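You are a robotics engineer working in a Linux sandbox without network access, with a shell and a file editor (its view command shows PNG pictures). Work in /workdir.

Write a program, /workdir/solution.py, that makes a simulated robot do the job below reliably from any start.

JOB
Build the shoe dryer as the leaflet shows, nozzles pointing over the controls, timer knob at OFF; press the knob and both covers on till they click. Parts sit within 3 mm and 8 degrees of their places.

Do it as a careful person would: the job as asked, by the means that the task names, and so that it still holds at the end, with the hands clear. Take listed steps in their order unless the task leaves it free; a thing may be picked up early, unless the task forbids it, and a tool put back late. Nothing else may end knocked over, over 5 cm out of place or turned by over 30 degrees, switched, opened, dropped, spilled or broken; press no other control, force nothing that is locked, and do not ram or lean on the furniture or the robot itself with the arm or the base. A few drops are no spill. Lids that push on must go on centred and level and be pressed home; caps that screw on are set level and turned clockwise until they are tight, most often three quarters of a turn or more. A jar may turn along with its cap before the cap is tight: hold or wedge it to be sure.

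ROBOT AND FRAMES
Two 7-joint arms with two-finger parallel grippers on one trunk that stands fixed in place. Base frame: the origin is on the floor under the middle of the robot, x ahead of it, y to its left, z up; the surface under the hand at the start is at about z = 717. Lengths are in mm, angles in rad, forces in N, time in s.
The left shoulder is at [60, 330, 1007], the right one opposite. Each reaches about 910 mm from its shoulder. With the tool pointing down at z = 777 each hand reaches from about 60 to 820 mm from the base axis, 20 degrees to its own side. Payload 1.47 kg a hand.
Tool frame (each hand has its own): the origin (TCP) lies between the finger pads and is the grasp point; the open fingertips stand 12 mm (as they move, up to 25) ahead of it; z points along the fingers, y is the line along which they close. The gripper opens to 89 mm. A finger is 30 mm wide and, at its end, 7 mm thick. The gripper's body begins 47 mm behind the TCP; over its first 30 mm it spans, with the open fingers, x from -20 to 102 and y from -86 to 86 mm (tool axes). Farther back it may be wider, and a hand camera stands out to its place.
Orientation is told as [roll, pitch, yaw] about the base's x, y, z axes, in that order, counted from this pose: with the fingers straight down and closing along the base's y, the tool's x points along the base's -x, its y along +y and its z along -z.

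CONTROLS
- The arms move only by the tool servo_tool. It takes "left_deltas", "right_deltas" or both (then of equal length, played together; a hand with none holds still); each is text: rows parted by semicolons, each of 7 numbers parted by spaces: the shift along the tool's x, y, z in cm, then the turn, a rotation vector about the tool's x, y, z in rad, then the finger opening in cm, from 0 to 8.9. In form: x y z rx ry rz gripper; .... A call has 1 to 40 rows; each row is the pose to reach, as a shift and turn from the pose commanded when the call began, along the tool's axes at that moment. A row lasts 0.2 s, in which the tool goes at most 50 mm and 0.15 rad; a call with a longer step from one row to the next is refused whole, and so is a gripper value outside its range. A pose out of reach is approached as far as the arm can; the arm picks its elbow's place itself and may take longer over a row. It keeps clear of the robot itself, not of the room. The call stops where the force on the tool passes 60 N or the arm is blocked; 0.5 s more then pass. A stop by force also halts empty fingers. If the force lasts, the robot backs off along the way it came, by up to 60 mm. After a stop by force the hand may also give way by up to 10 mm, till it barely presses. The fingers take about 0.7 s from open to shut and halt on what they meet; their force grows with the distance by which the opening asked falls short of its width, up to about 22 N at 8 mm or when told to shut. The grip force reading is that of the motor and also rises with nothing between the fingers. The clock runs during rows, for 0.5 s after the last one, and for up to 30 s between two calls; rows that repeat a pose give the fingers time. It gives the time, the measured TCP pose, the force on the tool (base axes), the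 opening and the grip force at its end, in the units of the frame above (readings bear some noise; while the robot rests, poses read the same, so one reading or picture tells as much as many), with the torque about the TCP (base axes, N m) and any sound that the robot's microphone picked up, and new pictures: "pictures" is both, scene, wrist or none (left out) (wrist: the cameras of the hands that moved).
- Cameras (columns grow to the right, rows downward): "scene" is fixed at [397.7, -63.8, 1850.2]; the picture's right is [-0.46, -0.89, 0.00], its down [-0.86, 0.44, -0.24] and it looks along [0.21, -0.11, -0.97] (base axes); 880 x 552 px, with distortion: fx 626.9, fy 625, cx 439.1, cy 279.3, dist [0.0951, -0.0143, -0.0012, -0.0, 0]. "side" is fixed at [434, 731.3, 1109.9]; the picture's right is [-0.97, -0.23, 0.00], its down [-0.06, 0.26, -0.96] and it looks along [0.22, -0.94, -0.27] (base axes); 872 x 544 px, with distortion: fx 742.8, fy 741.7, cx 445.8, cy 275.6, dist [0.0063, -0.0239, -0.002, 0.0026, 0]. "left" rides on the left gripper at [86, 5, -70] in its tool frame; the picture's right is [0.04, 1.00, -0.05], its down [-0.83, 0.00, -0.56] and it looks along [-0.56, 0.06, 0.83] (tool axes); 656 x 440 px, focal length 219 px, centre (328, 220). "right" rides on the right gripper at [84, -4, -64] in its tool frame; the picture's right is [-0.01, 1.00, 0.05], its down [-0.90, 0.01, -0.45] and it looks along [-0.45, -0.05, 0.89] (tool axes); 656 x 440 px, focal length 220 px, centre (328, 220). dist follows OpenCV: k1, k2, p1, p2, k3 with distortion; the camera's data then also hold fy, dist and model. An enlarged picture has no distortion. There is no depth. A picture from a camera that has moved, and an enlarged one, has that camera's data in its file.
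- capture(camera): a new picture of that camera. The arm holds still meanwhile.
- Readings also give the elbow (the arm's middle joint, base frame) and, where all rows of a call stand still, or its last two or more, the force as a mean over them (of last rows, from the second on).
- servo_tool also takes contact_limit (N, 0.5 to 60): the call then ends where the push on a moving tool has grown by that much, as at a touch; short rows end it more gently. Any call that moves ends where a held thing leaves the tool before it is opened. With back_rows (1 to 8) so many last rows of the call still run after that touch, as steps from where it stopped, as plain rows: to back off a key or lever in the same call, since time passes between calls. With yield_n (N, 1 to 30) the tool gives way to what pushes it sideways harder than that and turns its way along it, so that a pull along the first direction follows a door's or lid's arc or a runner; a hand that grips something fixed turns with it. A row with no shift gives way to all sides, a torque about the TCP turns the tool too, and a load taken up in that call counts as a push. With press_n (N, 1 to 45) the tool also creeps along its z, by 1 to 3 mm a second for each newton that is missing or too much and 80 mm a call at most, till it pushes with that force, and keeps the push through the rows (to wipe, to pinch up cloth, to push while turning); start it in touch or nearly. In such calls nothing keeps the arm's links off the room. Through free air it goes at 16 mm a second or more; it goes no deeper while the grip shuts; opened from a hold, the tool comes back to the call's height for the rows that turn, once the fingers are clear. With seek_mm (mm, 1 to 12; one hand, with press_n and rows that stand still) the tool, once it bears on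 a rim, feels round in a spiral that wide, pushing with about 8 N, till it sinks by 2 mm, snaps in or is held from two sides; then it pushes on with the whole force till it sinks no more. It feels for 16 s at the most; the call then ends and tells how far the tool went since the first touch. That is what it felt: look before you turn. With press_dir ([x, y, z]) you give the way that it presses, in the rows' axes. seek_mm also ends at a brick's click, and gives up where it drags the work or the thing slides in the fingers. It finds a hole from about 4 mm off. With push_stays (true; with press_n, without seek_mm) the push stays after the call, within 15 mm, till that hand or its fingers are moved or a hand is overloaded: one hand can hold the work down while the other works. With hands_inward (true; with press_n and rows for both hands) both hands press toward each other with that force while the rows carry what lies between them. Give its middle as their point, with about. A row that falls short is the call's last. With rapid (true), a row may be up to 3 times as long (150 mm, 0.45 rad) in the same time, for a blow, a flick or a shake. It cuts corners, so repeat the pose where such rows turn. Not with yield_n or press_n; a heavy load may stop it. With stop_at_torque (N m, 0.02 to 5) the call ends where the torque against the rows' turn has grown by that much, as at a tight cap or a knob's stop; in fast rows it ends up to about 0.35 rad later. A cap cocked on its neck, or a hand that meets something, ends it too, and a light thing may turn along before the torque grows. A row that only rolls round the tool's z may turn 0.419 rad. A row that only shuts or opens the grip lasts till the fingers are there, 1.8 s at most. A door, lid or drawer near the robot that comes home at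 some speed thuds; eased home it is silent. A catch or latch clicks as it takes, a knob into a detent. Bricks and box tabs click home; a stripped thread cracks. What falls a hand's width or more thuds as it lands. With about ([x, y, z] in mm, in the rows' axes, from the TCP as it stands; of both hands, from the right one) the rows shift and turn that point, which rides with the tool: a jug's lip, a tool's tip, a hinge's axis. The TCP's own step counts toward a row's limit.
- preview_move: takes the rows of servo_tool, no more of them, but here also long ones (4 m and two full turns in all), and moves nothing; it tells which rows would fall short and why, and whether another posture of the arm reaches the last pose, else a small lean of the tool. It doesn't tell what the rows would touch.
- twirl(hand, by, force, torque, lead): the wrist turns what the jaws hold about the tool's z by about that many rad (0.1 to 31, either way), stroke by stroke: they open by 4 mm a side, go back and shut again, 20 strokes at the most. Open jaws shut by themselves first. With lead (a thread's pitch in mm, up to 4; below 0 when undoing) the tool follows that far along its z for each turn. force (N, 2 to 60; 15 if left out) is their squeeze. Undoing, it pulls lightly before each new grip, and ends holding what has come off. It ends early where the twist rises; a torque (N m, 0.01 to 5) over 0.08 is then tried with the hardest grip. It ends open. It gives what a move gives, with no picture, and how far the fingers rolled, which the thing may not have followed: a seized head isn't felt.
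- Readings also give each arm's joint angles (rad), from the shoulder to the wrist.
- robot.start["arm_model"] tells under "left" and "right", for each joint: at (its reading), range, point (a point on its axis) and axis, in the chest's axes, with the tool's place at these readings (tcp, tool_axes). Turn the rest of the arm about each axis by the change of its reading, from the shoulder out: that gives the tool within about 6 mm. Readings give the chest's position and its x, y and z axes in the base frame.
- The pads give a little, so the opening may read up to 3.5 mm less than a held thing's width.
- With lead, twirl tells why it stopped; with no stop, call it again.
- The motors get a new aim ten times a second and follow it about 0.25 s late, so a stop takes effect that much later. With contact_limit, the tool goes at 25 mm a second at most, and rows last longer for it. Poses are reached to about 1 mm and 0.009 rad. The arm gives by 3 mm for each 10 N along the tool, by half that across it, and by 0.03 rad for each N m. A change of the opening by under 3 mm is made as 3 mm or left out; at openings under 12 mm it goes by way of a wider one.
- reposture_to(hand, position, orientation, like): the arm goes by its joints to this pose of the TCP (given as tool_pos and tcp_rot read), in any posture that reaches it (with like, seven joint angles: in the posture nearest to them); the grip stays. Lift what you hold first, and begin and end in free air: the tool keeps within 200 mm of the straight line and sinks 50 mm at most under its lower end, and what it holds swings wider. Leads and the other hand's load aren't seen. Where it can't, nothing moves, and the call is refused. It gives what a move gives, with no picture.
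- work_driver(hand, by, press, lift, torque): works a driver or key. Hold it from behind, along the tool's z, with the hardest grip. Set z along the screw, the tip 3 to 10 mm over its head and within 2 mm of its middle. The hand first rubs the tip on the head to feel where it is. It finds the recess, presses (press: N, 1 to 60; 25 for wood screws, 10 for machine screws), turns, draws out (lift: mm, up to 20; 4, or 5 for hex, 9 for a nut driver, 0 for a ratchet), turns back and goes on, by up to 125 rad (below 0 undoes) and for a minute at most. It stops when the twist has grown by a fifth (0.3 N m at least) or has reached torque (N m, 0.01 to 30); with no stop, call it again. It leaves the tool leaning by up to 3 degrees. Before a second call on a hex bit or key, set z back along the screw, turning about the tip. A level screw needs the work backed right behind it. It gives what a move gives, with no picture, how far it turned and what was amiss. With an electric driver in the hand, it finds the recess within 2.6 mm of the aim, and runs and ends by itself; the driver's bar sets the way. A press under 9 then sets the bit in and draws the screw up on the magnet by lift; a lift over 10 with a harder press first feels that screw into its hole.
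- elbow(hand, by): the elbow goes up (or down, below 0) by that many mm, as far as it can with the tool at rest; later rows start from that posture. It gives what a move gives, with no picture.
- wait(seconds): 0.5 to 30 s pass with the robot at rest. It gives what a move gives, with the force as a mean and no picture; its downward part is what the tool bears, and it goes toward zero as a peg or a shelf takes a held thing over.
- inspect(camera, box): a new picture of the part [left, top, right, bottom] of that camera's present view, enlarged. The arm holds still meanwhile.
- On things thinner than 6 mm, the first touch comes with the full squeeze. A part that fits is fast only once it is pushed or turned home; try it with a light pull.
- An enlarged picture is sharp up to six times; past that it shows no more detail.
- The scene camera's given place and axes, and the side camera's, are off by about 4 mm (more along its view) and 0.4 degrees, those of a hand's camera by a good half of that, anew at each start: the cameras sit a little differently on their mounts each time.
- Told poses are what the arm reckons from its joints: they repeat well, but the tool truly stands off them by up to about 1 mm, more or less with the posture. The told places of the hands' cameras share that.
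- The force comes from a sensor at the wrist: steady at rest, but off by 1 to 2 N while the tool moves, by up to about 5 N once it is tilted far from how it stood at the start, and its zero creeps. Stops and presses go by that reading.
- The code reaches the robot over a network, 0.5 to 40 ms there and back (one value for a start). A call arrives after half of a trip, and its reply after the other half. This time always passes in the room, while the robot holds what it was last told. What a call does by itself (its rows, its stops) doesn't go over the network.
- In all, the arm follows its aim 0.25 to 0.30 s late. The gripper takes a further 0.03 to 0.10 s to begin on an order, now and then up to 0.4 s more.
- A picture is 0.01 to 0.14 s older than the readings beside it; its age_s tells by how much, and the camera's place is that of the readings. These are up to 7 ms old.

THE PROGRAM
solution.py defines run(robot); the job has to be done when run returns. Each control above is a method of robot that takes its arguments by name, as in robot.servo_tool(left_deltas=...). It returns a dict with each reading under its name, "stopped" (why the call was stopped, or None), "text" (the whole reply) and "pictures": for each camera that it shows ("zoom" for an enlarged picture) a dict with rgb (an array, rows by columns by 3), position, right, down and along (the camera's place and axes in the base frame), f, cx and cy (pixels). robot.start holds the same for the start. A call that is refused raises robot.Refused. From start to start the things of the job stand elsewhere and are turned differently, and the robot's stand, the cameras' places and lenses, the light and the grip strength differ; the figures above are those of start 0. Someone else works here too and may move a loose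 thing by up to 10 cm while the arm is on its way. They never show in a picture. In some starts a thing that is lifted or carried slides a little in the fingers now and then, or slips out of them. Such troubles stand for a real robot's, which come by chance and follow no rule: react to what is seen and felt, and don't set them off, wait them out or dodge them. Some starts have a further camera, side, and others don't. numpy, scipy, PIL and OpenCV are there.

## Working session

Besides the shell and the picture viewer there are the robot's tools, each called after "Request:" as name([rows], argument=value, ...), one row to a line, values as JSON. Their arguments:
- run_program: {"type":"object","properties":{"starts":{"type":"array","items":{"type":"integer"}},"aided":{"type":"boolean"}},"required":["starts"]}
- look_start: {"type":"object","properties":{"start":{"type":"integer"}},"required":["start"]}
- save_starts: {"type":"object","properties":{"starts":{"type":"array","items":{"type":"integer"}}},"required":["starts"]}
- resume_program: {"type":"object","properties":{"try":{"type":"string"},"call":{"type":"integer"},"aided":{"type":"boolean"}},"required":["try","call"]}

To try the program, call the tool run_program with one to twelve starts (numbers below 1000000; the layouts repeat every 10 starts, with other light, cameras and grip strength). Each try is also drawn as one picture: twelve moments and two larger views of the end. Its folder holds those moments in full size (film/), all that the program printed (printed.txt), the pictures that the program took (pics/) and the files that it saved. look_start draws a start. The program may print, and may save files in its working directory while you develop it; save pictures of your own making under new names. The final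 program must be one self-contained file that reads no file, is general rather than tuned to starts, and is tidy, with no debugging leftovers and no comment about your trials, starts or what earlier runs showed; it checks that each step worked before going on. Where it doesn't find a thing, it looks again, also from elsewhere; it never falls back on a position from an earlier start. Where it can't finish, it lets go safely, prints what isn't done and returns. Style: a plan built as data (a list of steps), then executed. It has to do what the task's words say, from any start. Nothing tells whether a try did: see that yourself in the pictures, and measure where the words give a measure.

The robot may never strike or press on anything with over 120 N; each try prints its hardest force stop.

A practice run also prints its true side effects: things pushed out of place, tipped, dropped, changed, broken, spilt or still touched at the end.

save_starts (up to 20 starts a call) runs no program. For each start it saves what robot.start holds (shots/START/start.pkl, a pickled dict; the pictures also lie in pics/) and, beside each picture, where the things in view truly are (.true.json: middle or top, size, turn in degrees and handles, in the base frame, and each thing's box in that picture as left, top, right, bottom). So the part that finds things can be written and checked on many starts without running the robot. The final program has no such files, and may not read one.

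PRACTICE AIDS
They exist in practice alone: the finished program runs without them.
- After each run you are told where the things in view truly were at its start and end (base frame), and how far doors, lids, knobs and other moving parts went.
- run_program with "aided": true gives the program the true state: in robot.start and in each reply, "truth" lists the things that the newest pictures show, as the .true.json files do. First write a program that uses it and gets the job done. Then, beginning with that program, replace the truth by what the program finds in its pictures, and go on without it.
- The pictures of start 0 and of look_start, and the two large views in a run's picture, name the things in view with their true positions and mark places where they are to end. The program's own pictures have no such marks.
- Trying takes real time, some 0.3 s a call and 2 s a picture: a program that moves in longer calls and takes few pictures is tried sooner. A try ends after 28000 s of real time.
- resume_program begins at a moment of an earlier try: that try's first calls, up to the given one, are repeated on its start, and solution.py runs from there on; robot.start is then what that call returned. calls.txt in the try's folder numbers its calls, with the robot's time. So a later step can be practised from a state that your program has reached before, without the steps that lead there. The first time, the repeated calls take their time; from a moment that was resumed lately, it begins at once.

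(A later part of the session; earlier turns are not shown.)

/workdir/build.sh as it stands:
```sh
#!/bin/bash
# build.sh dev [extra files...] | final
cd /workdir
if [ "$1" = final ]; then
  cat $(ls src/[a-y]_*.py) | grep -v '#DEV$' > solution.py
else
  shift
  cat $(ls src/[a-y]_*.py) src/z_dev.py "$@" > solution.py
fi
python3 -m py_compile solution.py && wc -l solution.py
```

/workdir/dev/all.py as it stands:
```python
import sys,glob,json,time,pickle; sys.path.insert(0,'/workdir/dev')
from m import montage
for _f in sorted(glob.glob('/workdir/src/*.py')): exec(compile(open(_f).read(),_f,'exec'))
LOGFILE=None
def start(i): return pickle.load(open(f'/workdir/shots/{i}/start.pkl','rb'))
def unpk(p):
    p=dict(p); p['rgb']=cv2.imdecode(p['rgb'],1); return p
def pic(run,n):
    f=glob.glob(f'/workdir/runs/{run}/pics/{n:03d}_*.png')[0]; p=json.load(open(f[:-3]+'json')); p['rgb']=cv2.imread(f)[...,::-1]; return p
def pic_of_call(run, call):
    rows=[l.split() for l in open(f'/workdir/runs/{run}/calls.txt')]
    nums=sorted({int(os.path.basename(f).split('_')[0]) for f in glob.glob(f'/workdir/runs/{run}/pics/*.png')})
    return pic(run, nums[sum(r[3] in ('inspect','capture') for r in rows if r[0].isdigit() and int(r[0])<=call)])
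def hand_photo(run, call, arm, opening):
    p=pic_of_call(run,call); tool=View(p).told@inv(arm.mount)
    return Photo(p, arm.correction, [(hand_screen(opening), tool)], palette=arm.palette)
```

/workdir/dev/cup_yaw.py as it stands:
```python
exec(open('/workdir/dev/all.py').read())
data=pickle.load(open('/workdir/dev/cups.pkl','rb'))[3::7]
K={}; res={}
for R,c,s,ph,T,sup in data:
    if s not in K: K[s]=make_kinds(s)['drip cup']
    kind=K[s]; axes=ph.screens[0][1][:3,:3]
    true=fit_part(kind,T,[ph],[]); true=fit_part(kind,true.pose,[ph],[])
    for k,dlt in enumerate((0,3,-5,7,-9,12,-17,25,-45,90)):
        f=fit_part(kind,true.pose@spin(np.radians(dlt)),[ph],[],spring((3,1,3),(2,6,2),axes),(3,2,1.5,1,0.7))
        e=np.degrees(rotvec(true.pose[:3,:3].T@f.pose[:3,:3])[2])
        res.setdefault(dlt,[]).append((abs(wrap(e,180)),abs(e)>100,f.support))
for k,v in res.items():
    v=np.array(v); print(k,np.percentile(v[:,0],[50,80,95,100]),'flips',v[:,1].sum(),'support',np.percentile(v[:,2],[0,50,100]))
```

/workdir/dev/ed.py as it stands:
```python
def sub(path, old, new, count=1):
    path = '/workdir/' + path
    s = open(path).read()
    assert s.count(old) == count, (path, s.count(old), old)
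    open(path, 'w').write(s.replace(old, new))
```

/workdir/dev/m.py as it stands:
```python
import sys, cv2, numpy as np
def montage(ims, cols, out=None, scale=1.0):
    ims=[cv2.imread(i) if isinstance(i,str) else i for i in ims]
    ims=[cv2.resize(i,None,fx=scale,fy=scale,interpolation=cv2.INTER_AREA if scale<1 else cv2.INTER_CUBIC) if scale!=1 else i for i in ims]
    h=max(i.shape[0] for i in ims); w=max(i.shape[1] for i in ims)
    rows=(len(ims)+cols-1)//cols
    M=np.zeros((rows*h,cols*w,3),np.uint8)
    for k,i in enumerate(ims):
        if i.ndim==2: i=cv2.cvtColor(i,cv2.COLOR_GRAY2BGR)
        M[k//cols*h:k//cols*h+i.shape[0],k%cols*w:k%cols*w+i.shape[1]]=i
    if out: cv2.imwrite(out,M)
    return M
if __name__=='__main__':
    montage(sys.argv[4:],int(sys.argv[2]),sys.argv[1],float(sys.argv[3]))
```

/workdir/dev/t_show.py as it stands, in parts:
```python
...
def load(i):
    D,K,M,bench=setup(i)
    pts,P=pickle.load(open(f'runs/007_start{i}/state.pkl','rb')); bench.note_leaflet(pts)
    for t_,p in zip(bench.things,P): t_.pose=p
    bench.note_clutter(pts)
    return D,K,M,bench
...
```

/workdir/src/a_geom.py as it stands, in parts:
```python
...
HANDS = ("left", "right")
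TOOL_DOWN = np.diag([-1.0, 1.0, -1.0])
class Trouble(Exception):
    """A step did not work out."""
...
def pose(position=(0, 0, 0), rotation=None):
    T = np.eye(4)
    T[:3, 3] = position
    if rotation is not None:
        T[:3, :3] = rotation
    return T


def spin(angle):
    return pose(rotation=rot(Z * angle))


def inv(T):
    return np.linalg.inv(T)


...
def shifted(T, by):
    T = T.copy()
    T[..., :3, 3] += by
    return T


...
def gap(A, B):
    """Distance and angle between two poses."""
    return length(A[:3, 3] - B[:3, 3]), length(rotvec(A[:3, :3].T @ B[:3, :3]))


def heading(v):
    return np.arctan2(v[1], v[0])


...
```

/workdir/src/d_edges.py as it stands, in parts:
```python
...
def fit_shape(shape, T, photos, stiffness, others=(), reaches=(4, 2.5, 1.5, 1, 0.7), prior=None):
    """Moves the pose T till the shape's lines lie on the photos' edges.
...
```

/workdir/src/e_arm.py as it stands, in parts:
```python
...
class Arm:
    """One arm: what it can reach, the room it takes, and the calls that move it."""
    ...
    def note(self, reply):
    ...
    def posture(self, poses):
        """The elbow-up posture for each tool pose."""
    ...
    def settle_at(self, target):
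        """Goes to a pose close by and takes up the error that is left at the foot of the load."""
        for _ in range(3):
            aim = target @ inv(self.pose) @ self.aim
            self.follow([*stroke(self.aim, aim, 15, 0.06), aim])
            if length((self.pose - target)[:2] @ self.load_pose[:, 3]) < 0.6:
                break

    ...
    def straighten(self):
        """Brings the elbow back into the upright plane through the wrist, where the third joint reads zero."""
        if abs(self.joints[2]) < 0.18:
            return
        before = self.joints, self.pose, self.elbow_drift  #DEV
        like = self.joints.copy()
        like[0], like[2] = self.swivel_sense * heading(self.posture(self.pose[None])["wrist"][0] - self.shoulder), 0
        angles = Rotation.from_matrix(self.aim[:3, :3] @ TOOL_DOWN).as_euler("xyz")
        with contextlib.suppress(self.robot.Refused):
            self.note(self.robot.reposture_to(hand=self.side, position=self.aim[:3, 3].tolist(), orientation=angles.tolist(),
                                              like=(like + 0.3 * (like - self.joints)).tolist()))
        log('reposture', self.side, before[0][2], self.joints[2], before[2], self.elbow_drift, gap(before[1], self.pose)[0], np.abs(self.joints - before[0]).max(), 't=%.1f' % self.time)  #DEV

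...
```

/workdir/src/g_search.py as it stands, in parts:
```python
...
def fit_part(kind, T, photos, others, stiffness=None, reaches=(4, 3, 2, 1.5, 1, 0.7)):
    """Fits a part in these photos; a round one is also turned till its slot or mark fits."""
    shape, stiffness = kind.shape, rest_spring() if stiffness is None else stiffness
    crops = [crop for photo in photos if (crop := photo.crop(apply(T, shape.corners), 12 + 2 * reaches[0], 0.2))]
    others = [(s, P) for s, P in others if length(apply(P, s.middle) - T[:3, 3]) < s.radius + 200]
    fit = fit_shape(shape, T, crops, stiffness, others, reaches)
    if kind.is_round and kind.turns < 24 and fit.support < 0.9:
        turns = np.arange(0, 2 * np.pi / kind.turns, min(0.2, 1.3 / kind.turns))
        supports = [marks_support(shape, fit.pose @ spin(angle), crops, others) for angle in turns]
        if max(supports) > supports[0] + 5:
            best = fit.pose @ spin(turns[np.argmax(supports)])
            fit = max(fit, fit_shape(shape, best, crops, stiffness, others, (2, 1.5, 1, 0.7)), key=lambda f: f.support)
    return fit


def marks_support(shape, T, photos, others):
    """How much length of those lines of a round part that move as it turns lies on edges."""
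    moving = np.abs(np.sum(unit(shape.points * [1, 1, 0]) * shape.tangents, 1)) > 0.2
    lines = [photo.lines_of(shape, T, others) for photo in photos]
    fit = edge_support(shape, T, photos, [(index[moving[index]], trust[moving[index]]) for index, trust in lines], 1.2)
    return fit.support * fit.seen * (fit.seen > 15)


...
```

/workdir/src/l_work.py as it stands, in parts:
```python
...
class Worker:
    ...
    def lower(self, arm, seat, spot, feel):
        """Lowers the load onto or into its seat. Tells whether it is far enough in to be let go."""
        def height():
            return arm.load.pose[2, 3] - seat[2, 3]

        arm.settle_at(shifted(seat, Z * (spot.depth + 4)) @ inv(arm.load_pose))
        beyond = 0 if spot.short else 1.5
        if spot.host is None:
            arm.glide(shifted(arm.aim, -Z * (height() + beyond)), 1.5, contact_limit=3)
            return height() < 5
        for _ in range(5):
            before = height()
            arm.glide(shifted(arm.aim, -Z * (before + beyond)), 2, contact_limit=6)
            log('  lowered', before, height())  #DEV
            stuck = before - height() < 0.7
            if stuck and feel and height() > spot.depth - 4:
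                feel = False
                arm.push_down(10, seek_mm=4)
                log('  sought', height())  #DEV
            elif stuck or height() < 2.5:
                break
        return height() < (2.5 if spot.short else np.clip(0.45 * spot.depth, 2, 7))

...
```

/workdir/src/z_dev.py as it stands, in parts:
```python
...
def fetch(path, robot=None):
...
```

```bash
cd /workdir && cat src/h_room.py | sed -n 130,264p; cat src/z_dev.py
```

```text
        self.clutter, self.unexplored = np.vstack([np.zeros((0, 3)), *skins]), []


class Room:
    """What one arm has to keep clear of."""

    def __init__(self, bench, arm, but=()):
        self.bench, self.arm = bench, arm
        points = np.vstack([np.zeros((0, 3))] + [apply(T, shape.cloud) for shape, T in bench.bodies(but)])
        other = next(a for a in bench.arms if a is not arm)
        centres, radii = other.balls(other.home[None], 30)
        clouds = [(points[bench.above_floor(points) > 1], 0), (bench.clutter, 12), (centres[0, radii > 10], 55)]
        self.trees = [(cKDTree(cloud, balanced_tree=False), margin) for cloud, margin in clouds if len(cloud)]
        self.along = bench.board.pose[:3, 0]
        centres, radii = arm.balls(arm.home[None], 30)
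        free = [(centres[0] @ self.along, radii + 30), (bench.board.corners() @ self.along, 150)]
        free += [(thing.middle @ self.along, 85) for thing in bench.known()]
        self.walls = np.array([min(np.min(at - room) for at, room in free), max(np.max(at + room) for at, room in free)])
        self.walls += bench.open_ends * [-200, 200]

    def clearance(self, centres, radii, enough=14.0):
        """The free space round each ball, up to enough; the floor is left out."""
        radii = np.broadcast_to(radii, centres.shape[:-1])
        along = centres @ self.along
        free = np.min([along - self.walls[0], self.walls[1] - along,
                       *(slab.distance(centres) for slab in self.bench.unexplored)], 0)
        for tree, margin in self.trees:
            near = length(np.clip(centres, tree.mins, tree.maxes) - centres) < radii + margin + enough
            for group in (near & (radii <= 15), near & (radii > 15)):
                if group.any():
                    found = tree.query(centres[group], distance_upper_bound=radii[group].max() + margin + enough)[0]
                    free[group] = np.minimum(free[group], found - margin)
        return np.minimum(free - radii, enough)

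    def freedom(self, poses, opening, load=None):
        """The least free space round the hand at each pose. The load is points in the tool frame."""
        centres, radii = self.arm.balls(poses, opening)
        if load is not None:
            carried = np.einsum("nij,pj->npi", poses[:, :3, :3], load) + poses[:, None, :3, 3]
            centres, radii = np.hstack([centres, carried]), np.r_[radii, np.ones(len(load))]
        return np.minimum(self.clearance(centres, radii), self.bench.above_floor(centres) - radii).min(1)

    def route(self, start, goal, opening, load=None):
        """Tool poses along a clear way; None if there is none."""
        if way := self.hop(start, goal, opening, load):
            return way
        out, into = (self.way_out(T, opening, load) for T in (start, goal))
        drawn_back = [self.arm.at_ease(heading(T[:3, 3] - self.arm.shoulder)) for T in (start, goal)]
        for stops in ([], drawn_back[:1], drawn_back[1:], drawn_back):
            hops = [self.hop(A, B, opening, load) for A, B in itertools.pairwise([out, *stops, into])]
            if all(hops):
                return [*stroke(start, out, 10), *itertools.chain(*hops), *stroke(into, goal, 10)]
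        return None

    def way_out(self, T, opening, load):
        """The roomiest pose close by that is reached on a straight way which gets no tighter."""
        shifts = np.vstack([BALL, -T[:3, 2]])[:, None] * np.arange(0, 81, 5)[:, None]
        poses = shifted(np.tile(T, (shifts[..., 0].size, 1, 1)), shifts.reshape(-1, 3))
        free = np.where(np.isfinite(self.arm.strain(poses, 1.5)), self.freedom(poses, opening, load), -99).reshape(len(shifts), -1)
        reached = np.cumprod(free > min(free[0, 0], 5) - 0.7, 1)
        return poses[np.argmax(99 * reached + free + 0.05 * shifts[..., 2] - 0.01 * length(shifts))]

    def hop(self, start, goal, opening, load):
        """Tool poses along a low, clear way that goes up, across and down; None if there is none."""
        ends = np.array([start[:3, 3], goal[:3, 3]])
        inward = unit((self.arm.shoulder - ends) * [1, 1, 0])
        spare = np.maximum(length((ends - self.arm.shoulder)[:, :2]) - 560, 0)
        at_ends = np.minimum(self.freedom(np.array([start, goal]), opening, load), 3) - 4
        detours = sorted(itertools.product((0, 25, 50, 80, 115, 155, 200, 260), (0, 35, 80, 140, 220)),
                         key=lambda detour: detour[0] + 0.7 * detour[1])
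        tight = None
        for rise, pull in detours:
            stops = [start, *(shifted(end, way * min(pull, most) + Z * max(0, ends[:, 2].min() + rise - end[2, 3]))
                              for end, way, most in zip((start, goal), inward, spare)), goal]
            for laps in (0, 1, -1):
                legs = [leg for leg in zip(stops, stops[1:], (0, 2 * np.pi * laps, 0))
                        if leg[0] is stops[1] or gap(*leg[:2])[0] > 0.01]
                poses = np.vstack([stroke(A, B, 14, 0.1, extra) for A, B, extra in legs])
                if np.isinf(self.arm.strain(poses, leeway=1.0)[2:]).any():
                    continue
                needed = np.min(at_ends + 0.25 * length(poses[:, None, :3, 3] - ends), 1)
                for part in (slice(1, None, 4), slice(None)):
                    free = self.freedom(poses[part], opening, load)
                    margin = free[free < needed[part]].min(initial=np.inf)
                    if margin < (12 if tight else 4):
                        break
                else:
                    tight = [T for A, B, extra in legs for T in stroke(A, B, extra_yaw=extra)]
                    if margin >= 12:
                        return tight
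                break
        return tight

    def viewpoints(self, target, distances, sight, opening, bonus):
        """Free tool poses from which the hand's camera sees the target, the best first.

        The sight is the line of sight in the tool frame; the bonus rates lines of sight and rotations.
        """
        arm = self.arm
        azimuth = heading(target - arm.shoulder)
        leans = [np.zeros(3)] + [-angle * rot(Z * (azimuth + aside))[:, 1]
                                 for angle in (0.3, 0.6, 0.85) for aside in (-1.6, -0.8, 0, 0.8, 1.6)]
        turns = np.array([rot(lean) @ rot(Z * yaw) @ TOOL_DOWN for lean in leans for yaw in np.arange(12) * np.pi / 6])
        away = np.repeat(distances, len(turns))
        poses = np.tile(np.eye(4), (len(away), 1, 1))
        poses[:, :3, :3] = turns = np.tile(turns, (len(distances), 1, 1))
        sights = turns @ sight
        poses[:, :3, 3] = target - away[:, None] * sights - turns @ arm.mount[:3, 3]
        cost = arm.strain(poses) + away / 150 + 0.3 * np.abs(arm.posture(poses)["roll"]) - bonus(sights, turns)
        bodies = [(shape, inv(T)) for shape, T in self.bench.bodies() if length(apply(T, shape.middle) - target) > 20]
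        for k in np.argsort(cost)[:np.isfinite(cost).sum()]:
            eye, near = target - away[k] * sights[k], target - 15 * sights[k]
            if self.freedom(poses[k:k + 1], opening)[0] >= 13 and not any(
                    shape.hides(apply(back, eye), apply(back, [near]))[0] for shape, back in bodies):
                yield poses[k]


def travel(bench, arm, goal, opening=None):
    """Takes the tool to the goal by a clear way, with the other arm at rest."""
    if goal is not arm.home:
        rest(bench, [other for other in bench.arms if other is not arm])
    cloud = arm.load and arm.load.kind.shape.cloud
    load = apply(arm.load_pose, cloud[thin_out(cloud, 6.0)]) if arm.load else None
    room = Room(bench, arm, (arm.load,))
    if opening is not None and abs(opening - arm.opening) > 2 and room.freedom(arm.aim[None], opening)[0] < 5:
        arm.glide(room.way_out(arm.aim, arm.opening, None), 10)    # the fingers would meet something here
    way = room.route(arm.aim, goal, arm.opening if opening is None else opening, load)
    if stop := arm.cruise(way, opening) if way else "there is no clear way":
        raise Trouble(f"the {arm.side} hand did not get there: {stop}")


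def rest(bench, arms):
    for arm in arms:
        if gap(arm.pose, arm.home)[0] > 15:
            travel(bench, arm, arm.home, 30)


import pickle, time, os, sys
np.set_printoptions(precision=2, suppress=True, linewidth=220)
T0 = time.time()
LOGFILE = 'log.txt'
def log(*a):
    line = '%4d ' % (time.time() - T0) + ' '.join('%.2f' % v if isinstance(v, (float, np.floating)) else str(v) for v in a)
    if LOGFILE is None: print(line)
    else:
        with open(LOGFILE, 'a') as f: print(line, file=f)
def log_move(arm, batch, options, reply):
    E = inv(batch[-1]) @ arm.pose
    extra = [l for l in reply['text'].splitlines() if not l.startswith(('left_', 'right_', 'chest', 'time', 'stopped', 'left joints', 'right joints', 'truth'))]
    log('   #%s' % getattr(arm.robot, '_n', '?'), 't=%.0f' % reply['time'], arm.side[0], len(batch), {k: (np.round(v, 2).tolist()) for k, v in options.items()} or '', 'at', arm.pose[:3, 3].round(1), 'err', (arm.pose[:3, 3] - batch[-1][:3, 3]).round(1), '%.3f' % gap(batch[-1], arm.pose)[1],
        'o', arm.opening, 'F', arm.force, 'elb %d' % length(arm.posture(arm.pose[None])['elbow'][0] - arm.elbow), reply['stopped'] or '', extra or '')
    p = cfg().get('drops')
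    if p and arm.load and not options and not reply['stopped'] and sys._getframe(2).f_code.co_name == 'cruise':
        bench = sys._getframe(3).f_locals['bench']
        over = bench.deck.beyond(arm.load.middle).max() < 10
        if np.random.default_rng().random() < p * len(batch) / 6 * (2 if over else 0.5) and arm.load.kind.name in cfg().get('kinds', [arm.load.kind.name]):
            log('TESTDROP', arm.load.kind.name, apply(inv(bench.base.pose), arm.load.middle).round())
            arm.load.pose, arm.load = None, None
            arm.set_opening(arm.opening + 8); arm.follow([arm.aim] * 2)
            raise Trouble('the part slipped out of the fingers (test)')
def pk(picture):
    p = dict(picture); p['rgb'] = cv2.imencode('.png', p['rgb'])[1]; return p
def show(T):
    return '%s yaw %.1f tilt %.1f' % (T[:3, 3].round(1), np.degrees(heading(T[:, 0])), np.degrees(np.arccos(np.clip(T[2, 2], -1, 1))))
def draw(ph, items, scale=1, others=()):
    im = cv2.resize(ph.rgb[..., ::-1], None, fx=scale, fy=scale, interpolation=cv2.INTER_AREA).copy()
    for shape, T in items:
        idx, tr = ph.lines_of(shape, T, others)
        for q, t in zip((ph.project(apply(T, shape.points[idx])) + 0.5) * scale - 0.5, tr):
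            cv2.circle(im, tuple(np.round(q * 16).astype(int)), 12, (0, 255, 0) if t > 0.5 else (0, 255, 255), -1, cv2.LINE_AA, 4)
    return im
NSNAP = [0]
def snap(name, photos, items, others=()):
    if LOGFILE is None: return
    os.makedirs('ov', exist_ok=True)
    for ph in photos:
        NSNAP[0] += 1
        cv2.imwrite('ov/%03d_%s.jpg' % (NSNAP[0], name.replace(' ', '_')), draw(ph, items, 1, others))
    return NSNAP[0]

import gzip, json
def cfg():
    try: return json.load(open('/workdir/dev/cfg.json'))
    except Exception: return {}
class Counting:
    def __init__(s, r): s._r, s._n, s.start, s.Refused, s.truth = r, 0, r.start, r.Refused, None
    def __getattr__(s, name):
        f = getattr(s._r, name)
        def call(**k):
            s._n += 1; reply = f(**k)
            if reply.get('truth') is not None: s.truth = reply['truth']
            return reply
        return call
class Pk(pickle.Pickler):
    def persistent_id(s, o):
        if isinstance(o, Counting): return ('robot',)
        if isinstance(o, Kind): return ('kind', o.name, float(o.scale))
        if isinstance(o, type) and globals().get(o.__name__) is o and o.__module__ == Pk.__module__: return ('class', o.__name__)
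        if isinstance(o, dict) and o and all(isinstance(k, int) for k in o) and all(isinstance(v, np.ndarray) and v.ndim == 3 for v in o.values()): return ('empty',)
        if isinstance(o, np.ndarray) and o.dtype == np.uint8 and o.ndim == 3: return ('png', cv2.imencode('.png', o)[1].tobytes())
def keep(name, *what):
    if LOGFILE is None: return
    os.makedirs('ck', exist_ok=True)
    with open('ck/%s.pkl' % name, 'wb') as f: Pk(f).dump(what)
def fetch(path, robot=None):
    kinds = {}
    class U(pickle.Unpickler):
        def persistent_load(s, p):
            if p[0] == 'robot': return robot
            if p[0] == 'class': return globals()[p[1]]
            if p[0] == 'empty': return {}
            if p[0] == 'png': return cv2.imdecode(np.frombuffer(p[1], np.uint8), 1)
            if not kinds: kinds.update(make_kinds(p[2]))
            return kinds[p[1]]
    r = U(open(path, 'rb')).load()
    if isinstance(r[0], Worker): r[0].__dict__.setdefault('trying', []); r[0].__dict__.setdefault('errand', None); r[0].bench.__dict__.setdefault('tried', []); r[0].eyes.__dict__.setdefault('sought', [])
    return r
def checkpoint(worker, turn):
    n = worker.eyes.robot._n
    log('==== turn', turn, 'call', n, 'done', sum(s.done for s in worker.steps), 'missing', [t.kind.name for t in worker.bench.things if t.pose is None])
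    keep('%04d' % n, worker)
    c = cfg()
    if turn >= c.get('turns', 999) or os.path.exists('/workdir/dev/STOP'): raise SystemExit('dev stop')
def resumed(robot):
    if robot.start['time'] < 5: return False
    c = cfg(); robot._n = c['call']
    worker, = fetch('/workdir/runs/%s/ck/%04d.pkl' % (c['try'], c['call']), robot)
    for s, new in zip(worker.steps, leaflet_steps()): s.place, s.depth = new.place, new.depth
    worker.__dict__.setdefault("stumped", True)
    for arm in worker.bench.arms: arm.clicked = False; arm.note(robot.start)
    try: (globals().get('experiment') or execute)(worker, worker.steps)
    except (Trouble, SystemExit) as t: print('end', t)
    print([s.part for s in worker.steps if not s.done])
    return True
def tell_move(m):
    ln = lambda S: np.degrees(np.arccos(-(S.pose @ m.grasp)[2, 2].clip(-1, 1)))
    log('MOVE', m.thing.kind.name, m.arm.side, 'cost', m.cost, 'lean %d>%d' % (ln(m.source), ln(m.target)), 'w', m.width, 'open', np.round(m.openings), 'tips', apply(m.grasp, Z * fingertips(m.width)).round(1), 'from', show(m.source.pose), 'to', 'seat' if m.target.step else 'holder' if m.target.host else 'board', show(m.target.pose), 'short', m.target.short)
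TRUE_NAME = {'nozzle': 'toe nozzle', 'long tube': 'long air tube', 'short tube': 'short air tube'}
def vs_truth(arm, kind, T):
    truth = getattr(arm.robot, 'truth', None) or []
    if isinstance(truth, dict): truth = truth.get('things') or [t for v in truth.values() for t in (v['things'] if isinstance(v, dict) else v)]
    mid = apply(T, kind.shape.middle)
    same = [t for t in truth if t['name'] == TRUE_NAME.get(kind.name, kind.name) and 'centre' in t]
    if not same: return ''
    t = min(same, key=lambda t: length(mid - t['centre']))
    return 'TRUE off %s yaw %s tilt %s' % ((mid - t['centre']).round(1), t.get('yaw'), t.get('tilt'))
```

```bash
cd /workdir && cat > /tmp/e.py <<'EOF'
exec(open('/workdir/dev/ed.py').read())
sub('src/g_search.py', '''    fit = fit_shape(shape, T, crops, stiffness, others, reaches)
    if kind.is_round and kind.turns < 24 and fit.support < 0.9:
        turns = np.arange(0, 2 * np.pi / kind.turns, min(0.2, 1.3 / kind.turns))
        supports = [marks_support(shape, fit.pose @ spin(angle), crops, others) for angle in turns]
        if max(supports) > supports[0] + 5:
            best = fit.pose @ spin(turns[np.argmax(supports)])
            fit = max(fit, fit_shape(shape, best, crops, stiffness, others, (2, 1.5, 1, 0.7)), key=lambda f: f.support)
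    return fit
''', '''    fit = fit_shape(shape, T, crops, stiffness, others, reaches)
    if kind.is_round and kind.turns < 24 and fit.support < 0.93:
        steps = np.arange(0, np.pi / kind.turns + 0.05, min(0.2, 1.3 / kind.turns))
        turns = np.r_[steps, -steps[1:]]
        supports = np.array([marks_support(shape, fit.pose @ spin(angle), crops, others) for angle in turns])
        best = fit.pose @ spin(turns[np.argmax(supports - 5 * (turns != 0))])
        axis = np.r_[0, 0, 0, best[:3, 2]]
        looser = np.eye(6) - 0.8 * np.outer(axis, axis)
        refit = fit_shape(shape, best, crops, looser @ stiffness @ looser, others, (2, 1.5, 1, 0.7))
        fit = max(fit, refit, key=lambda f: f.support)
    return fit
''')
EOF
python3 /tmp/e.py && ./build.sh dev && time python3 dev/cup_yaw.py
```

```text
2856 solution.py
0 [0.01 0.01 0.03 0.18] flips 0.0 support [0.75 0.94 0.96]
3 [0.4  0.51 1.31 2.95] flips 0.0 support [0.74 0.93 0.96]
-5 [0.68 0.86 1.49 2.9 ] flips 0.0 support [0.75 0.94 0.96]
7 [0.68 1.61 1.95 7.05] flips 0.0 support [0.75 0.93 0.96]
-9 [0.03 0.06 0.31 9.12] flips 0.0 support [0.74 0.94 0.96]
12 [0.01 0.03 0.79 9.94] flips 0.0 support [0.75 0.94 0.96]
-17 [ 0.04  0.08  0.83 13.82] flips 0.0 support [0.76 0.94 0.96]
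25 [ 0.02  0.05  0.15 24.94] flips 0.0 support [0.74 0.93 0.96]
-45 [ 0.01  0.02  0.06 45.49] flips 0.0 support [0.74 0.94 0.96]
90 [ 0.01  0.05  0.19 89.99] flips 21.0 support [0.75 0.94 0.96]
real	0m28.144s
user	0m27.938s
sys	0m0.303s
```

```bash
cd /workdir && grep -n "#55[5-9]\|#56[0-9]\|#57[0-9]\|reposture\|TROUBLE" runs/031_start237/log.txt | tail -50 | cut -c1-220; tail -25 runs/031_start237/calls.txt | cut -c1-200; python3 - <<'EOF'
import pickle,glob
f=glob.glob('/workdir/shots/*/start.pkl')[0]
d=pickle.load(open(f,'rb')); print(d['arm_model']['left']['range'])
EOF
```

```text
273: 452 reposture right 0.21 0.04 21.84 4.34 0.86 0.17 t=344.3
301: 491 reposture right 0.41 0.04 49.57 3.79 1.07 0.40 t=370.5
313: 508 reposture right 0.21 0.01 22.24 0.89 1.60 0.20 t=387.5
354: 565 reposture right 0.27 -0.04 29.55 4.49 1.44 0.33 t=424.0
379: 599 reposture right 0.21 0.01 4.89 0.61 0.10 0.20 t=453.7
388: 611 reposture right 0.25 0.04 20.64 3.69 1.24 0.21 t=462.4
399: 627 reposture right -0.20 -0.05 22.17 6.00 0.59 0.15 t=476.0
466: 815 TROUBLE the drip cup does not go into its seat
470: 822 reposture right 0.21 0.03 21.96 3.92 0.78 0.17 t=575.1
480: 834 reposture right -0.20 -0.04 63.31 12.95 0.54 0.22 t=591.2
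494: 849 reposture right 0.21 0.03 14.42 2.11 0.82 0.19 t=596.9
506: 866 reposture right -0.24 -0.01 25.05 1.24 0.32 0.23 t=613.7
508: 869 reposture right -0.19 -0.04 20.68 4.61 0.79 0.15 t=616.4
538: 957    #555 t=666 r 13  at [ 661.2 -502.1  843.9] err [-1.1  6.5  7.5] 0.653 o 55.20 F [-0.8 -0.3 -0.1] elb 255  ['right hand out of reach, approached as far as the arm can: row 2 (row 2: joint 7 at its end (1 is at
539: 957    #556 t=666 r 13  at [ 661.9 -500.6  843.7] err [-0.4  8.   7.3] 0.653 o 55.20 F [-0.6 -0.1 -0.3] elb 254  ['right hand out of reach, approached as far as the arm can: row 2 (row 2: joint 7 at its end (1 is at
540: 961    #557 t=669 r 20 {'contact_limit': 6} at [ 661.7 -500.4  832.7] err [-0.2  0.2 26.6] 0.000 o 55.20 F [-0.7 -0.4  0.2] elb 255 stopped in row 9 (right hand): the force on the tool changed by as much as was aske
542: 964    #558 t=670 r 15 {'contact_limit': 6} at [ 661.7 -500.4  832.7] err [ 0.   0.  26.6] 0.000 o 55.20 F [-0.4 -0.2  0.5] elb 254 stopped in row 5 (right hand): the force on the tool changed by as much as was aske
544:1004    #559 t=688 r 4 {'press_n': 10, 'press_dir': [0.0, -0.01, 1.0], 'seek_mm': 4} at [ 662.2 -501.5  832.7] err [ 0.5 -1.1  0. ] 0.012 o 55.20 F [ 0.1 -1.6  8. ] elb 253  ['right hand out of reach, approached as f
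546:1007    #560 t=689 r 15 {'contact_limit': 6} at [ 661.9 -500.4  832.7] err [ 2.  -0.5 33.8] 0.020 o 55.20 F [-0.3 -0.7  0.1] elb 249 stopped in row 5 (right hand): the force on the tool changed by as much as was aske
548:1009    #561 t=690 r 4 {'contact_limit': 25} at [ 661.2 -499.2  844.4] err [-0.7  1.2 -0. ] 0.000 o 55.20 F [-0.7 -0.3 -0.5] elb 248  
549:1009 TROUBLE the drip cup does not go into its seat
550:1011 reposture right -1.72 -1.52 248.57 216.47 1.19 0.21 t=692.0
551:1012    #563 t=693 r 6  at [ 658.8 -494.9  865.4] err [  41.9 -103.9   -0.5] 0.328 o 55.20 F [-0.5 -0.1 -0.4] elb 257  ['right hand out of reach, approached as far as the arm can: row 3 (row 3: joint 7 at its end (1 
552:1016    #564 t=696 r 16 {'contact_limit': 4} at [ 659.1 -494.3  832.8] err [ 0.3  0.6 24.5] 0.003 o 55.20 F [-0.9 -0.3  0.5] elb 261 stopped in row 12 (right hand): the force on the tool changed by as much as was ask
553:1018    #565 t=697 r 1  at [ 659.1 -494.3  832.8] err [0. 0. 0.] 0.000 o 65.10 F [-0.8 -0.2 -0.2] elb 261  
554:1019    #566 t=699 r 6  at [ 659.2 -494.   877.1] err [ 0.3  0.5 -0.7] 0.001 o 65.10 F [-0.6 -0.4 -0.4] elb 253  
555:1020 reposture right -1.83 -1.83 253.68 253.70 0.14 0.00 t=700.0
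556:1021    #568 t=701 r 6  at [ 655.7 -492.8  878.9] err [161.3 -73.7 -62.6] 0.515 o 30.00 F [-0.6 -0.3  0.1] elb 257  ['right hand out of reach, approached as far as the arm can: row 1 (row 1: joint 7 at its end (1 is 
557:1021 TROUBLE the right hand did not get there: the tool fell short
558:1021 reposture right -1.83 -1.80 257.92 255.13 1.30 0.03 t=702.1
559:1022    #570 t=703 r 6  at [ 652.9 -490.4  879.4] err [160.3 -72.2 -62.7] 0.518 o 30.00 F [-0.4 -0.3 -0.3] elb 257  ['right hand out of reach, approached as far as the arm can: row 1 (row 1: joint 7 at its end (1 is 
560:1022 TROUBLE the right hand did not get there: the tool fell short
561:1022 reposture right -1.80 -1.80 257.64 257.85 0.24 0.00 t=703.7
562:1023    #572 t=704 r 6  at [ 650.  -488.6  880.3] err [158.9 -71.7 -62.1] 0.519 o 30.00 F [-0.8 -0.5  0.1] elb 261  ['right hand out of reach, approached as far as the arm can: row 1 (row 1: joint 7 at its end (1 is 
563:1023 TROUBLE the right hand did not get there: the tool fell short
564:1023 reposture right -1.81 -1.74 261.89 250.82 0.62 0.07 t=705.3
565:1024    #574 t=706 r 6  at [ 634.1 -482.   885.4] err [144.6 -66.1 -57.5] 0.483 o 30.00 F [-0.4 -0.3 -0.1] elb 294  ['right hand out of reach, approached as far as the arm can: row 2 (row 2: joint 7 at its end (1 is 
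566:1024 TROUBLE the right hand did not get there: the tool fell short
567:1024 reposture right -1.92 -1.84 294.58 282.61 0.51 0.08 t=707.2
568:1025    #576 t=708 r 6  at [ 631.2 -479.5  886.3] err [164.2 -73.5 -64.8] 0.546 o 30.00 F [-0.8 -0.1 -0.4] elb 285  ['right hand out of reach, approached as far as the arm can: row 1 (row 1: joint 7 at its end (1 is 
569:1025 TROUBLE the right hand did not get there: the tool fell short
570:1025 reposture right -1.84 -1.82 285.20 281.81 0.30 0.02 t=708.8
571:1026    #578 t=710 r 6  at [ 622.6 -475.4  887.8] err [157.  -70.6 -63.8] 0.531 o 30.00 F [-0.6 -0.3 -0.2] elb 291  ['right hand out of reach, approached as far as the arm can: row 1 (row 1: joint 7 at its end (1 is 
572:1026 TROUBLE the right hand did not get there: the tool fell short
573:1027 reposture right -1.83 -1.83 291.60 290.70 0.14 0.00 t=710.4
575:1027 TROUBLE the right hand did not get there: the tool fell short
576:1027 reposture right -1.92 -1.90 307.94 305.22 0.57 0.02 t=711.9
578:1028 TROUBLE the right hand did not get there: the tool fell short
579:1029 reposture right -1.93 -1.85 312.91 298.71 0.33 0.09 t=713.6
581:1029 TROUBLE the right hand did not get there: the tool fell short
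560 689.0 s servo_tool
561 690.4 s servo_tool
562 692.0 s reposture_to
563 693.1 s servo_tool
564 696.0 s servo_tool
565 697.4 s servo_tool
566 699.2 s servo_tool
567 700.0 s reposture_to
568 701.3 s servo_tool
569 702.1 s reposture_to
570 702.9 s servo_tool
571 703.7 s reposture_to
572 704.4 s servo_tool
573 705.3 s reposture_to
574 706.3 s servo_tool
575 707.2 s reposture_to
576 707.9 s servo_tool
577 708.8 s reposture_to
578 709.5 s servo_tool
579 710.4 s reposture_to
580 711.1 s servo_tool
581 711.9 s reposture_to
582 712.7 s servo_tool
583 713.6 s reposture_to
584 714.4 s servo_tool
[[-3.05433, 3.05433], [-2.02458, 2.05949], [-3.05433, 3.05433], [-0.05236, 3.15905], [-3.05433, 3.05433], [-1.65806, 3.10669], [-3.05433, 3.05433]]
```

```bash
cd /workdir && cat > /tmp/t.py <<'EOF'
exec(open('/workdir/dev/all.py').read())
import glob
class R: pass
for f in sorted(glob.glob('/workdir/shots/*/start.pkl'))[:6]:
    r=R(); r.start=pickle.load(open(f,'rb'))
    for side in HANDS:
        a=Arm(r,side); p=a.posture(a.pose[None])
        print(side,a.joints,p['roll'],a.roll_sense,a.swivel_sense)
for f in sorted(glob.glob('/workdir/runs/031_start237/ck/0*.pkl'))[:3]:
    w,=fetch(f)
    for a in w.bench.arms:
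        p=a.posture(a.pose[None]); print(a.side,a.joints,p['roll'],a.roll_sense)
EOF
python3 /tmp/t.py
```

```text
left [ 0.44  0.14  0.25  1.79 -0.04  1.22 -2.44] [-2.47] 1.0 -1.0
right [-1.2  -0.31  0.83  2.13  0.24  1.24  2.66] [-2.86] -1.0 1.0
left [ 1.48 -0.68 -0.8   2.01 -0.47  1.64 -2.37] [-2.85] 1.0 -1.0
right [ 0.68 -0.21 -0.    1.98 -0.    1.37 -2.47] [2.47] -1.0 1.0
left [ 0.47  0.02  0.13  1.88 -0.    1.25 -2.54] [-2.54] 1.0 -1.0
right [-1.34 -0.43  0.79  2.04  0.3   1.41  2.49] [-2.77] -1.0 1.0
left [ 1.46 -0.82 -1.04  2.2  -0.69  1.47 -2.45] [-3.06] 1.0 -1.0
right [ 1.17 -0.22 -0.66  2.14 -0.14  1.18 -2.57] [2.68] -1.0 1.0
left [ 0.24 -0.05 -0.    2.02  0.    1.17 -2.9 ] [-2.9] 1.0 -1.0
right [ 1.14 -0.28 -0.61  1.98 -0.16  1.39 -2.57] [2.71] -1.0 1.0
left [ 0.54 -0.06  0.01  1.98  0.    1.22 -2.6 ] [-2.6] 1.0 -1.0
right [ 1.51 -0.68 -1.11  2.   -0.6   1.5  -2.59] [3.1] -1.0 1.0
left [ 0.14 -0.86 -0.1   2.58 -0.08  1.42 -1.11] [-1.2] 1.0
right [-0.04 -0.85  0.03  2.58  0.02  1.42 -1.22] [1.19] -1.0
left [ 0.14 -0.86 -0.1   2.58 -0.08  1.42 -1.11] [-1.2] 1.0
right [-0.04 -0.86  0.04  2.58  0.02  1.42 -1.23] [1.19] -1.0
left [ 0.14 -0.86 -0.1   2.58 -0.08  1.42 -1.11] [-1.2] 1.0
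right [ 0.17 -0.87 -0.12  2.58 -0.09  1.42 -1.1 ] [1.2] -1.0
```

```bash
cd /workdir && cat > /tmp/e.py <<'EOF'
exec(open('/workdir/dev/ed.py').read())
sub('src/e_arm.py', '''        if abs(self.joints[2]) < 0.18:
            return
        before = self.joints, self.pose, self.elbow_drift  #DEV
        like = self.joints.copy()
        like[0], like[2] = self.swivel_sense * heading(self.posture(self.pose[None])["wrist"][0] - self.shoulder), 0
        angles = Rotation.from_matrix(self.aim[:3, :3] @ TOOL_DOWN).as_euler("xyz")
        with contextlib.suppress(self.robot.Refused):
            self.note(self.robot.reposture_to(hand=self.side, position=self.aim[:3, 3].tolist(), orientation=angles.tolist(),
                                              like=(like + 0.3 * (like - self.joints)).tolist()))
''', '''        posture, like = self.posture(self.pose[None]), self.joints.copy()
        like[0], like[2] = self.swivel_sense * heading(posture["wrist"][0] - self.shoulder), 0
        like += 0.3 * (like - self.joints)
        if abs(like[6] - self.roll_sense * posture["roll"][0]) > np.pi:    # the wrist is wound the other way round
            like[6] = self.roll_sense * posture["roll"][0]
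        elif abs(self.joints[2]) < 0.18:
            return
        before = self.joints, self.pose, self.elbow_drift  #DEV
        angles = Rotation.from_matrix(self.aim[:3, :3] @ TOOL_DOWN).as_euler("xyz")
        with contextlib.suppress(self.robot.Refused):
            self.note(self.robot.reposture_to(hand=self.side, position=self.aim[:3, 3].tolist(), orientation=angles.tolist(),
                                              like=like.tolist()))
''')
sub('src/l_work.py', '''        arm.settle_at(shifted(seat, Z * (spot.depth + 4)) @ inv(arm.load_pose))
''', '''        above = shifted(seat, Z * (spot.depth + 4)) @ inv(arm.load_pose)
        if gap(above, arm.pose)[1] > 0.7:
            raise Trouble(f"the {arm.load.kind.name} has turned too far in the fingers")
        arm.settle_at(above)
''')
EOF
python3 /tmp/e.py && ./build.sh dev && cp runs/031_start237/ck/0513.pkl runs/031_start237/ck/0566.pkl && echo '{"try":"031_start237","call":566,"turns":2}' > dev/cfg.json && echo ok
```

```text
2862 solution.py
ok
```

Request:
resume_program(try="031_start237", call=566)

```text
start 237: the program ran to its end; ended at 809 s after 90 calls; force stops 0; side effects: none; picture: runs/032_start237/film.png
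truly, at the start (base frame, mm): fan wheel middle [556.0, -180.0, 749.0], turned 9.0 degrees; air filter middle [650.0, -198.0, 743.0], turned 136.0 degrees; cedar block middle [586.0, -551.0, 747.0], turned -57.0 degrees; drip cup middle [616.0, -55.0, 739.0], turned -25.0 degrees; long air tube middle [808.0, -197.0, 805.0], turned 58.0 degrees; toe nozzle middle [885.0, -52.0, 744.0], turned 14.0 degrees; drip cup middle [538.0, -293.0, 742.0], turned -49.0 degrees; long air tube middle [733.0, -149.0, 805.0], turned 58.0 degrees; toe nozzle middle [789.0, -60.0, 774.0], turned 148.0 degrees; drip cup middle [297.0, -625.0, 742.0], turned 141.0 degrees; short air tube middle [522.0, -509.0, 775.0], turned -74.0 degrees; toe nozzle middle [497.0, -718.0, 744.0], turned 47.0 degrees; drip cup middle [428.0, -393.0, 742.0], turned 59.0 degrees; short air tube middle [584.0, -380.0, 775.0], turned 56.0 degrees; toe nozzle middle [437.0, -615.0, 774.0], turned -32.0 degrees; intake cover middle [691.0, -10.0, 744.0], turned 21.0 degrees
truly, at the end (base frame, mm): fan wheel middle [657.0, -375.0, 765.0], turned -62.0 degrees; air filter middle [657.0, -375.0, 788.0], turned -75.0 degrees; drip cup middle [739.0, -383.0, 789.0], turned -121.0 degrees; long air tube middle [808.0, -197.0, 805.0], turned 58.0 degrees; toe nozzle middle [885.0, -51.0, 744.0], turned 14.0 degrees; drip cup middle [701.0, -445.0, 789.0], turned 59.0 degrees; long air tube middle [733.0, -149.0, 805.0], turned 58.0 degrees; toe nozzle middle [789.0, -60.0, 774.0], turned 148.0 degrees; drip cup middle [778.0, -320.0, 789.0], turned 58.0 degrees; short air tube middle [522.0, -509.0, 775.0], turned -74.0 degrees; toe nozzle middle [497.0, -718.0, 744.0], turned 47.0 degrees; drip cup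 middle [662.0, -508.0, 789.0], turned -121.0 degrees; short air tube middle [584.0, -380.0, 775.0], turned 56.0 degrees; toe nozzle middle [437.0, -615.0, 774.0], turned -32.0 degrees; intake cover middle [656.0, -375.0, 792.0], turned 91.0 degrees; cedar cover middle [610.0, -452.0, 792.0], turned 58.0 degrees
end dev stop
['short tube', 'short tube', 'long tube', 'long tube', 'nozzle', 'nozzle', 'nozzle', 'nozzle']
```

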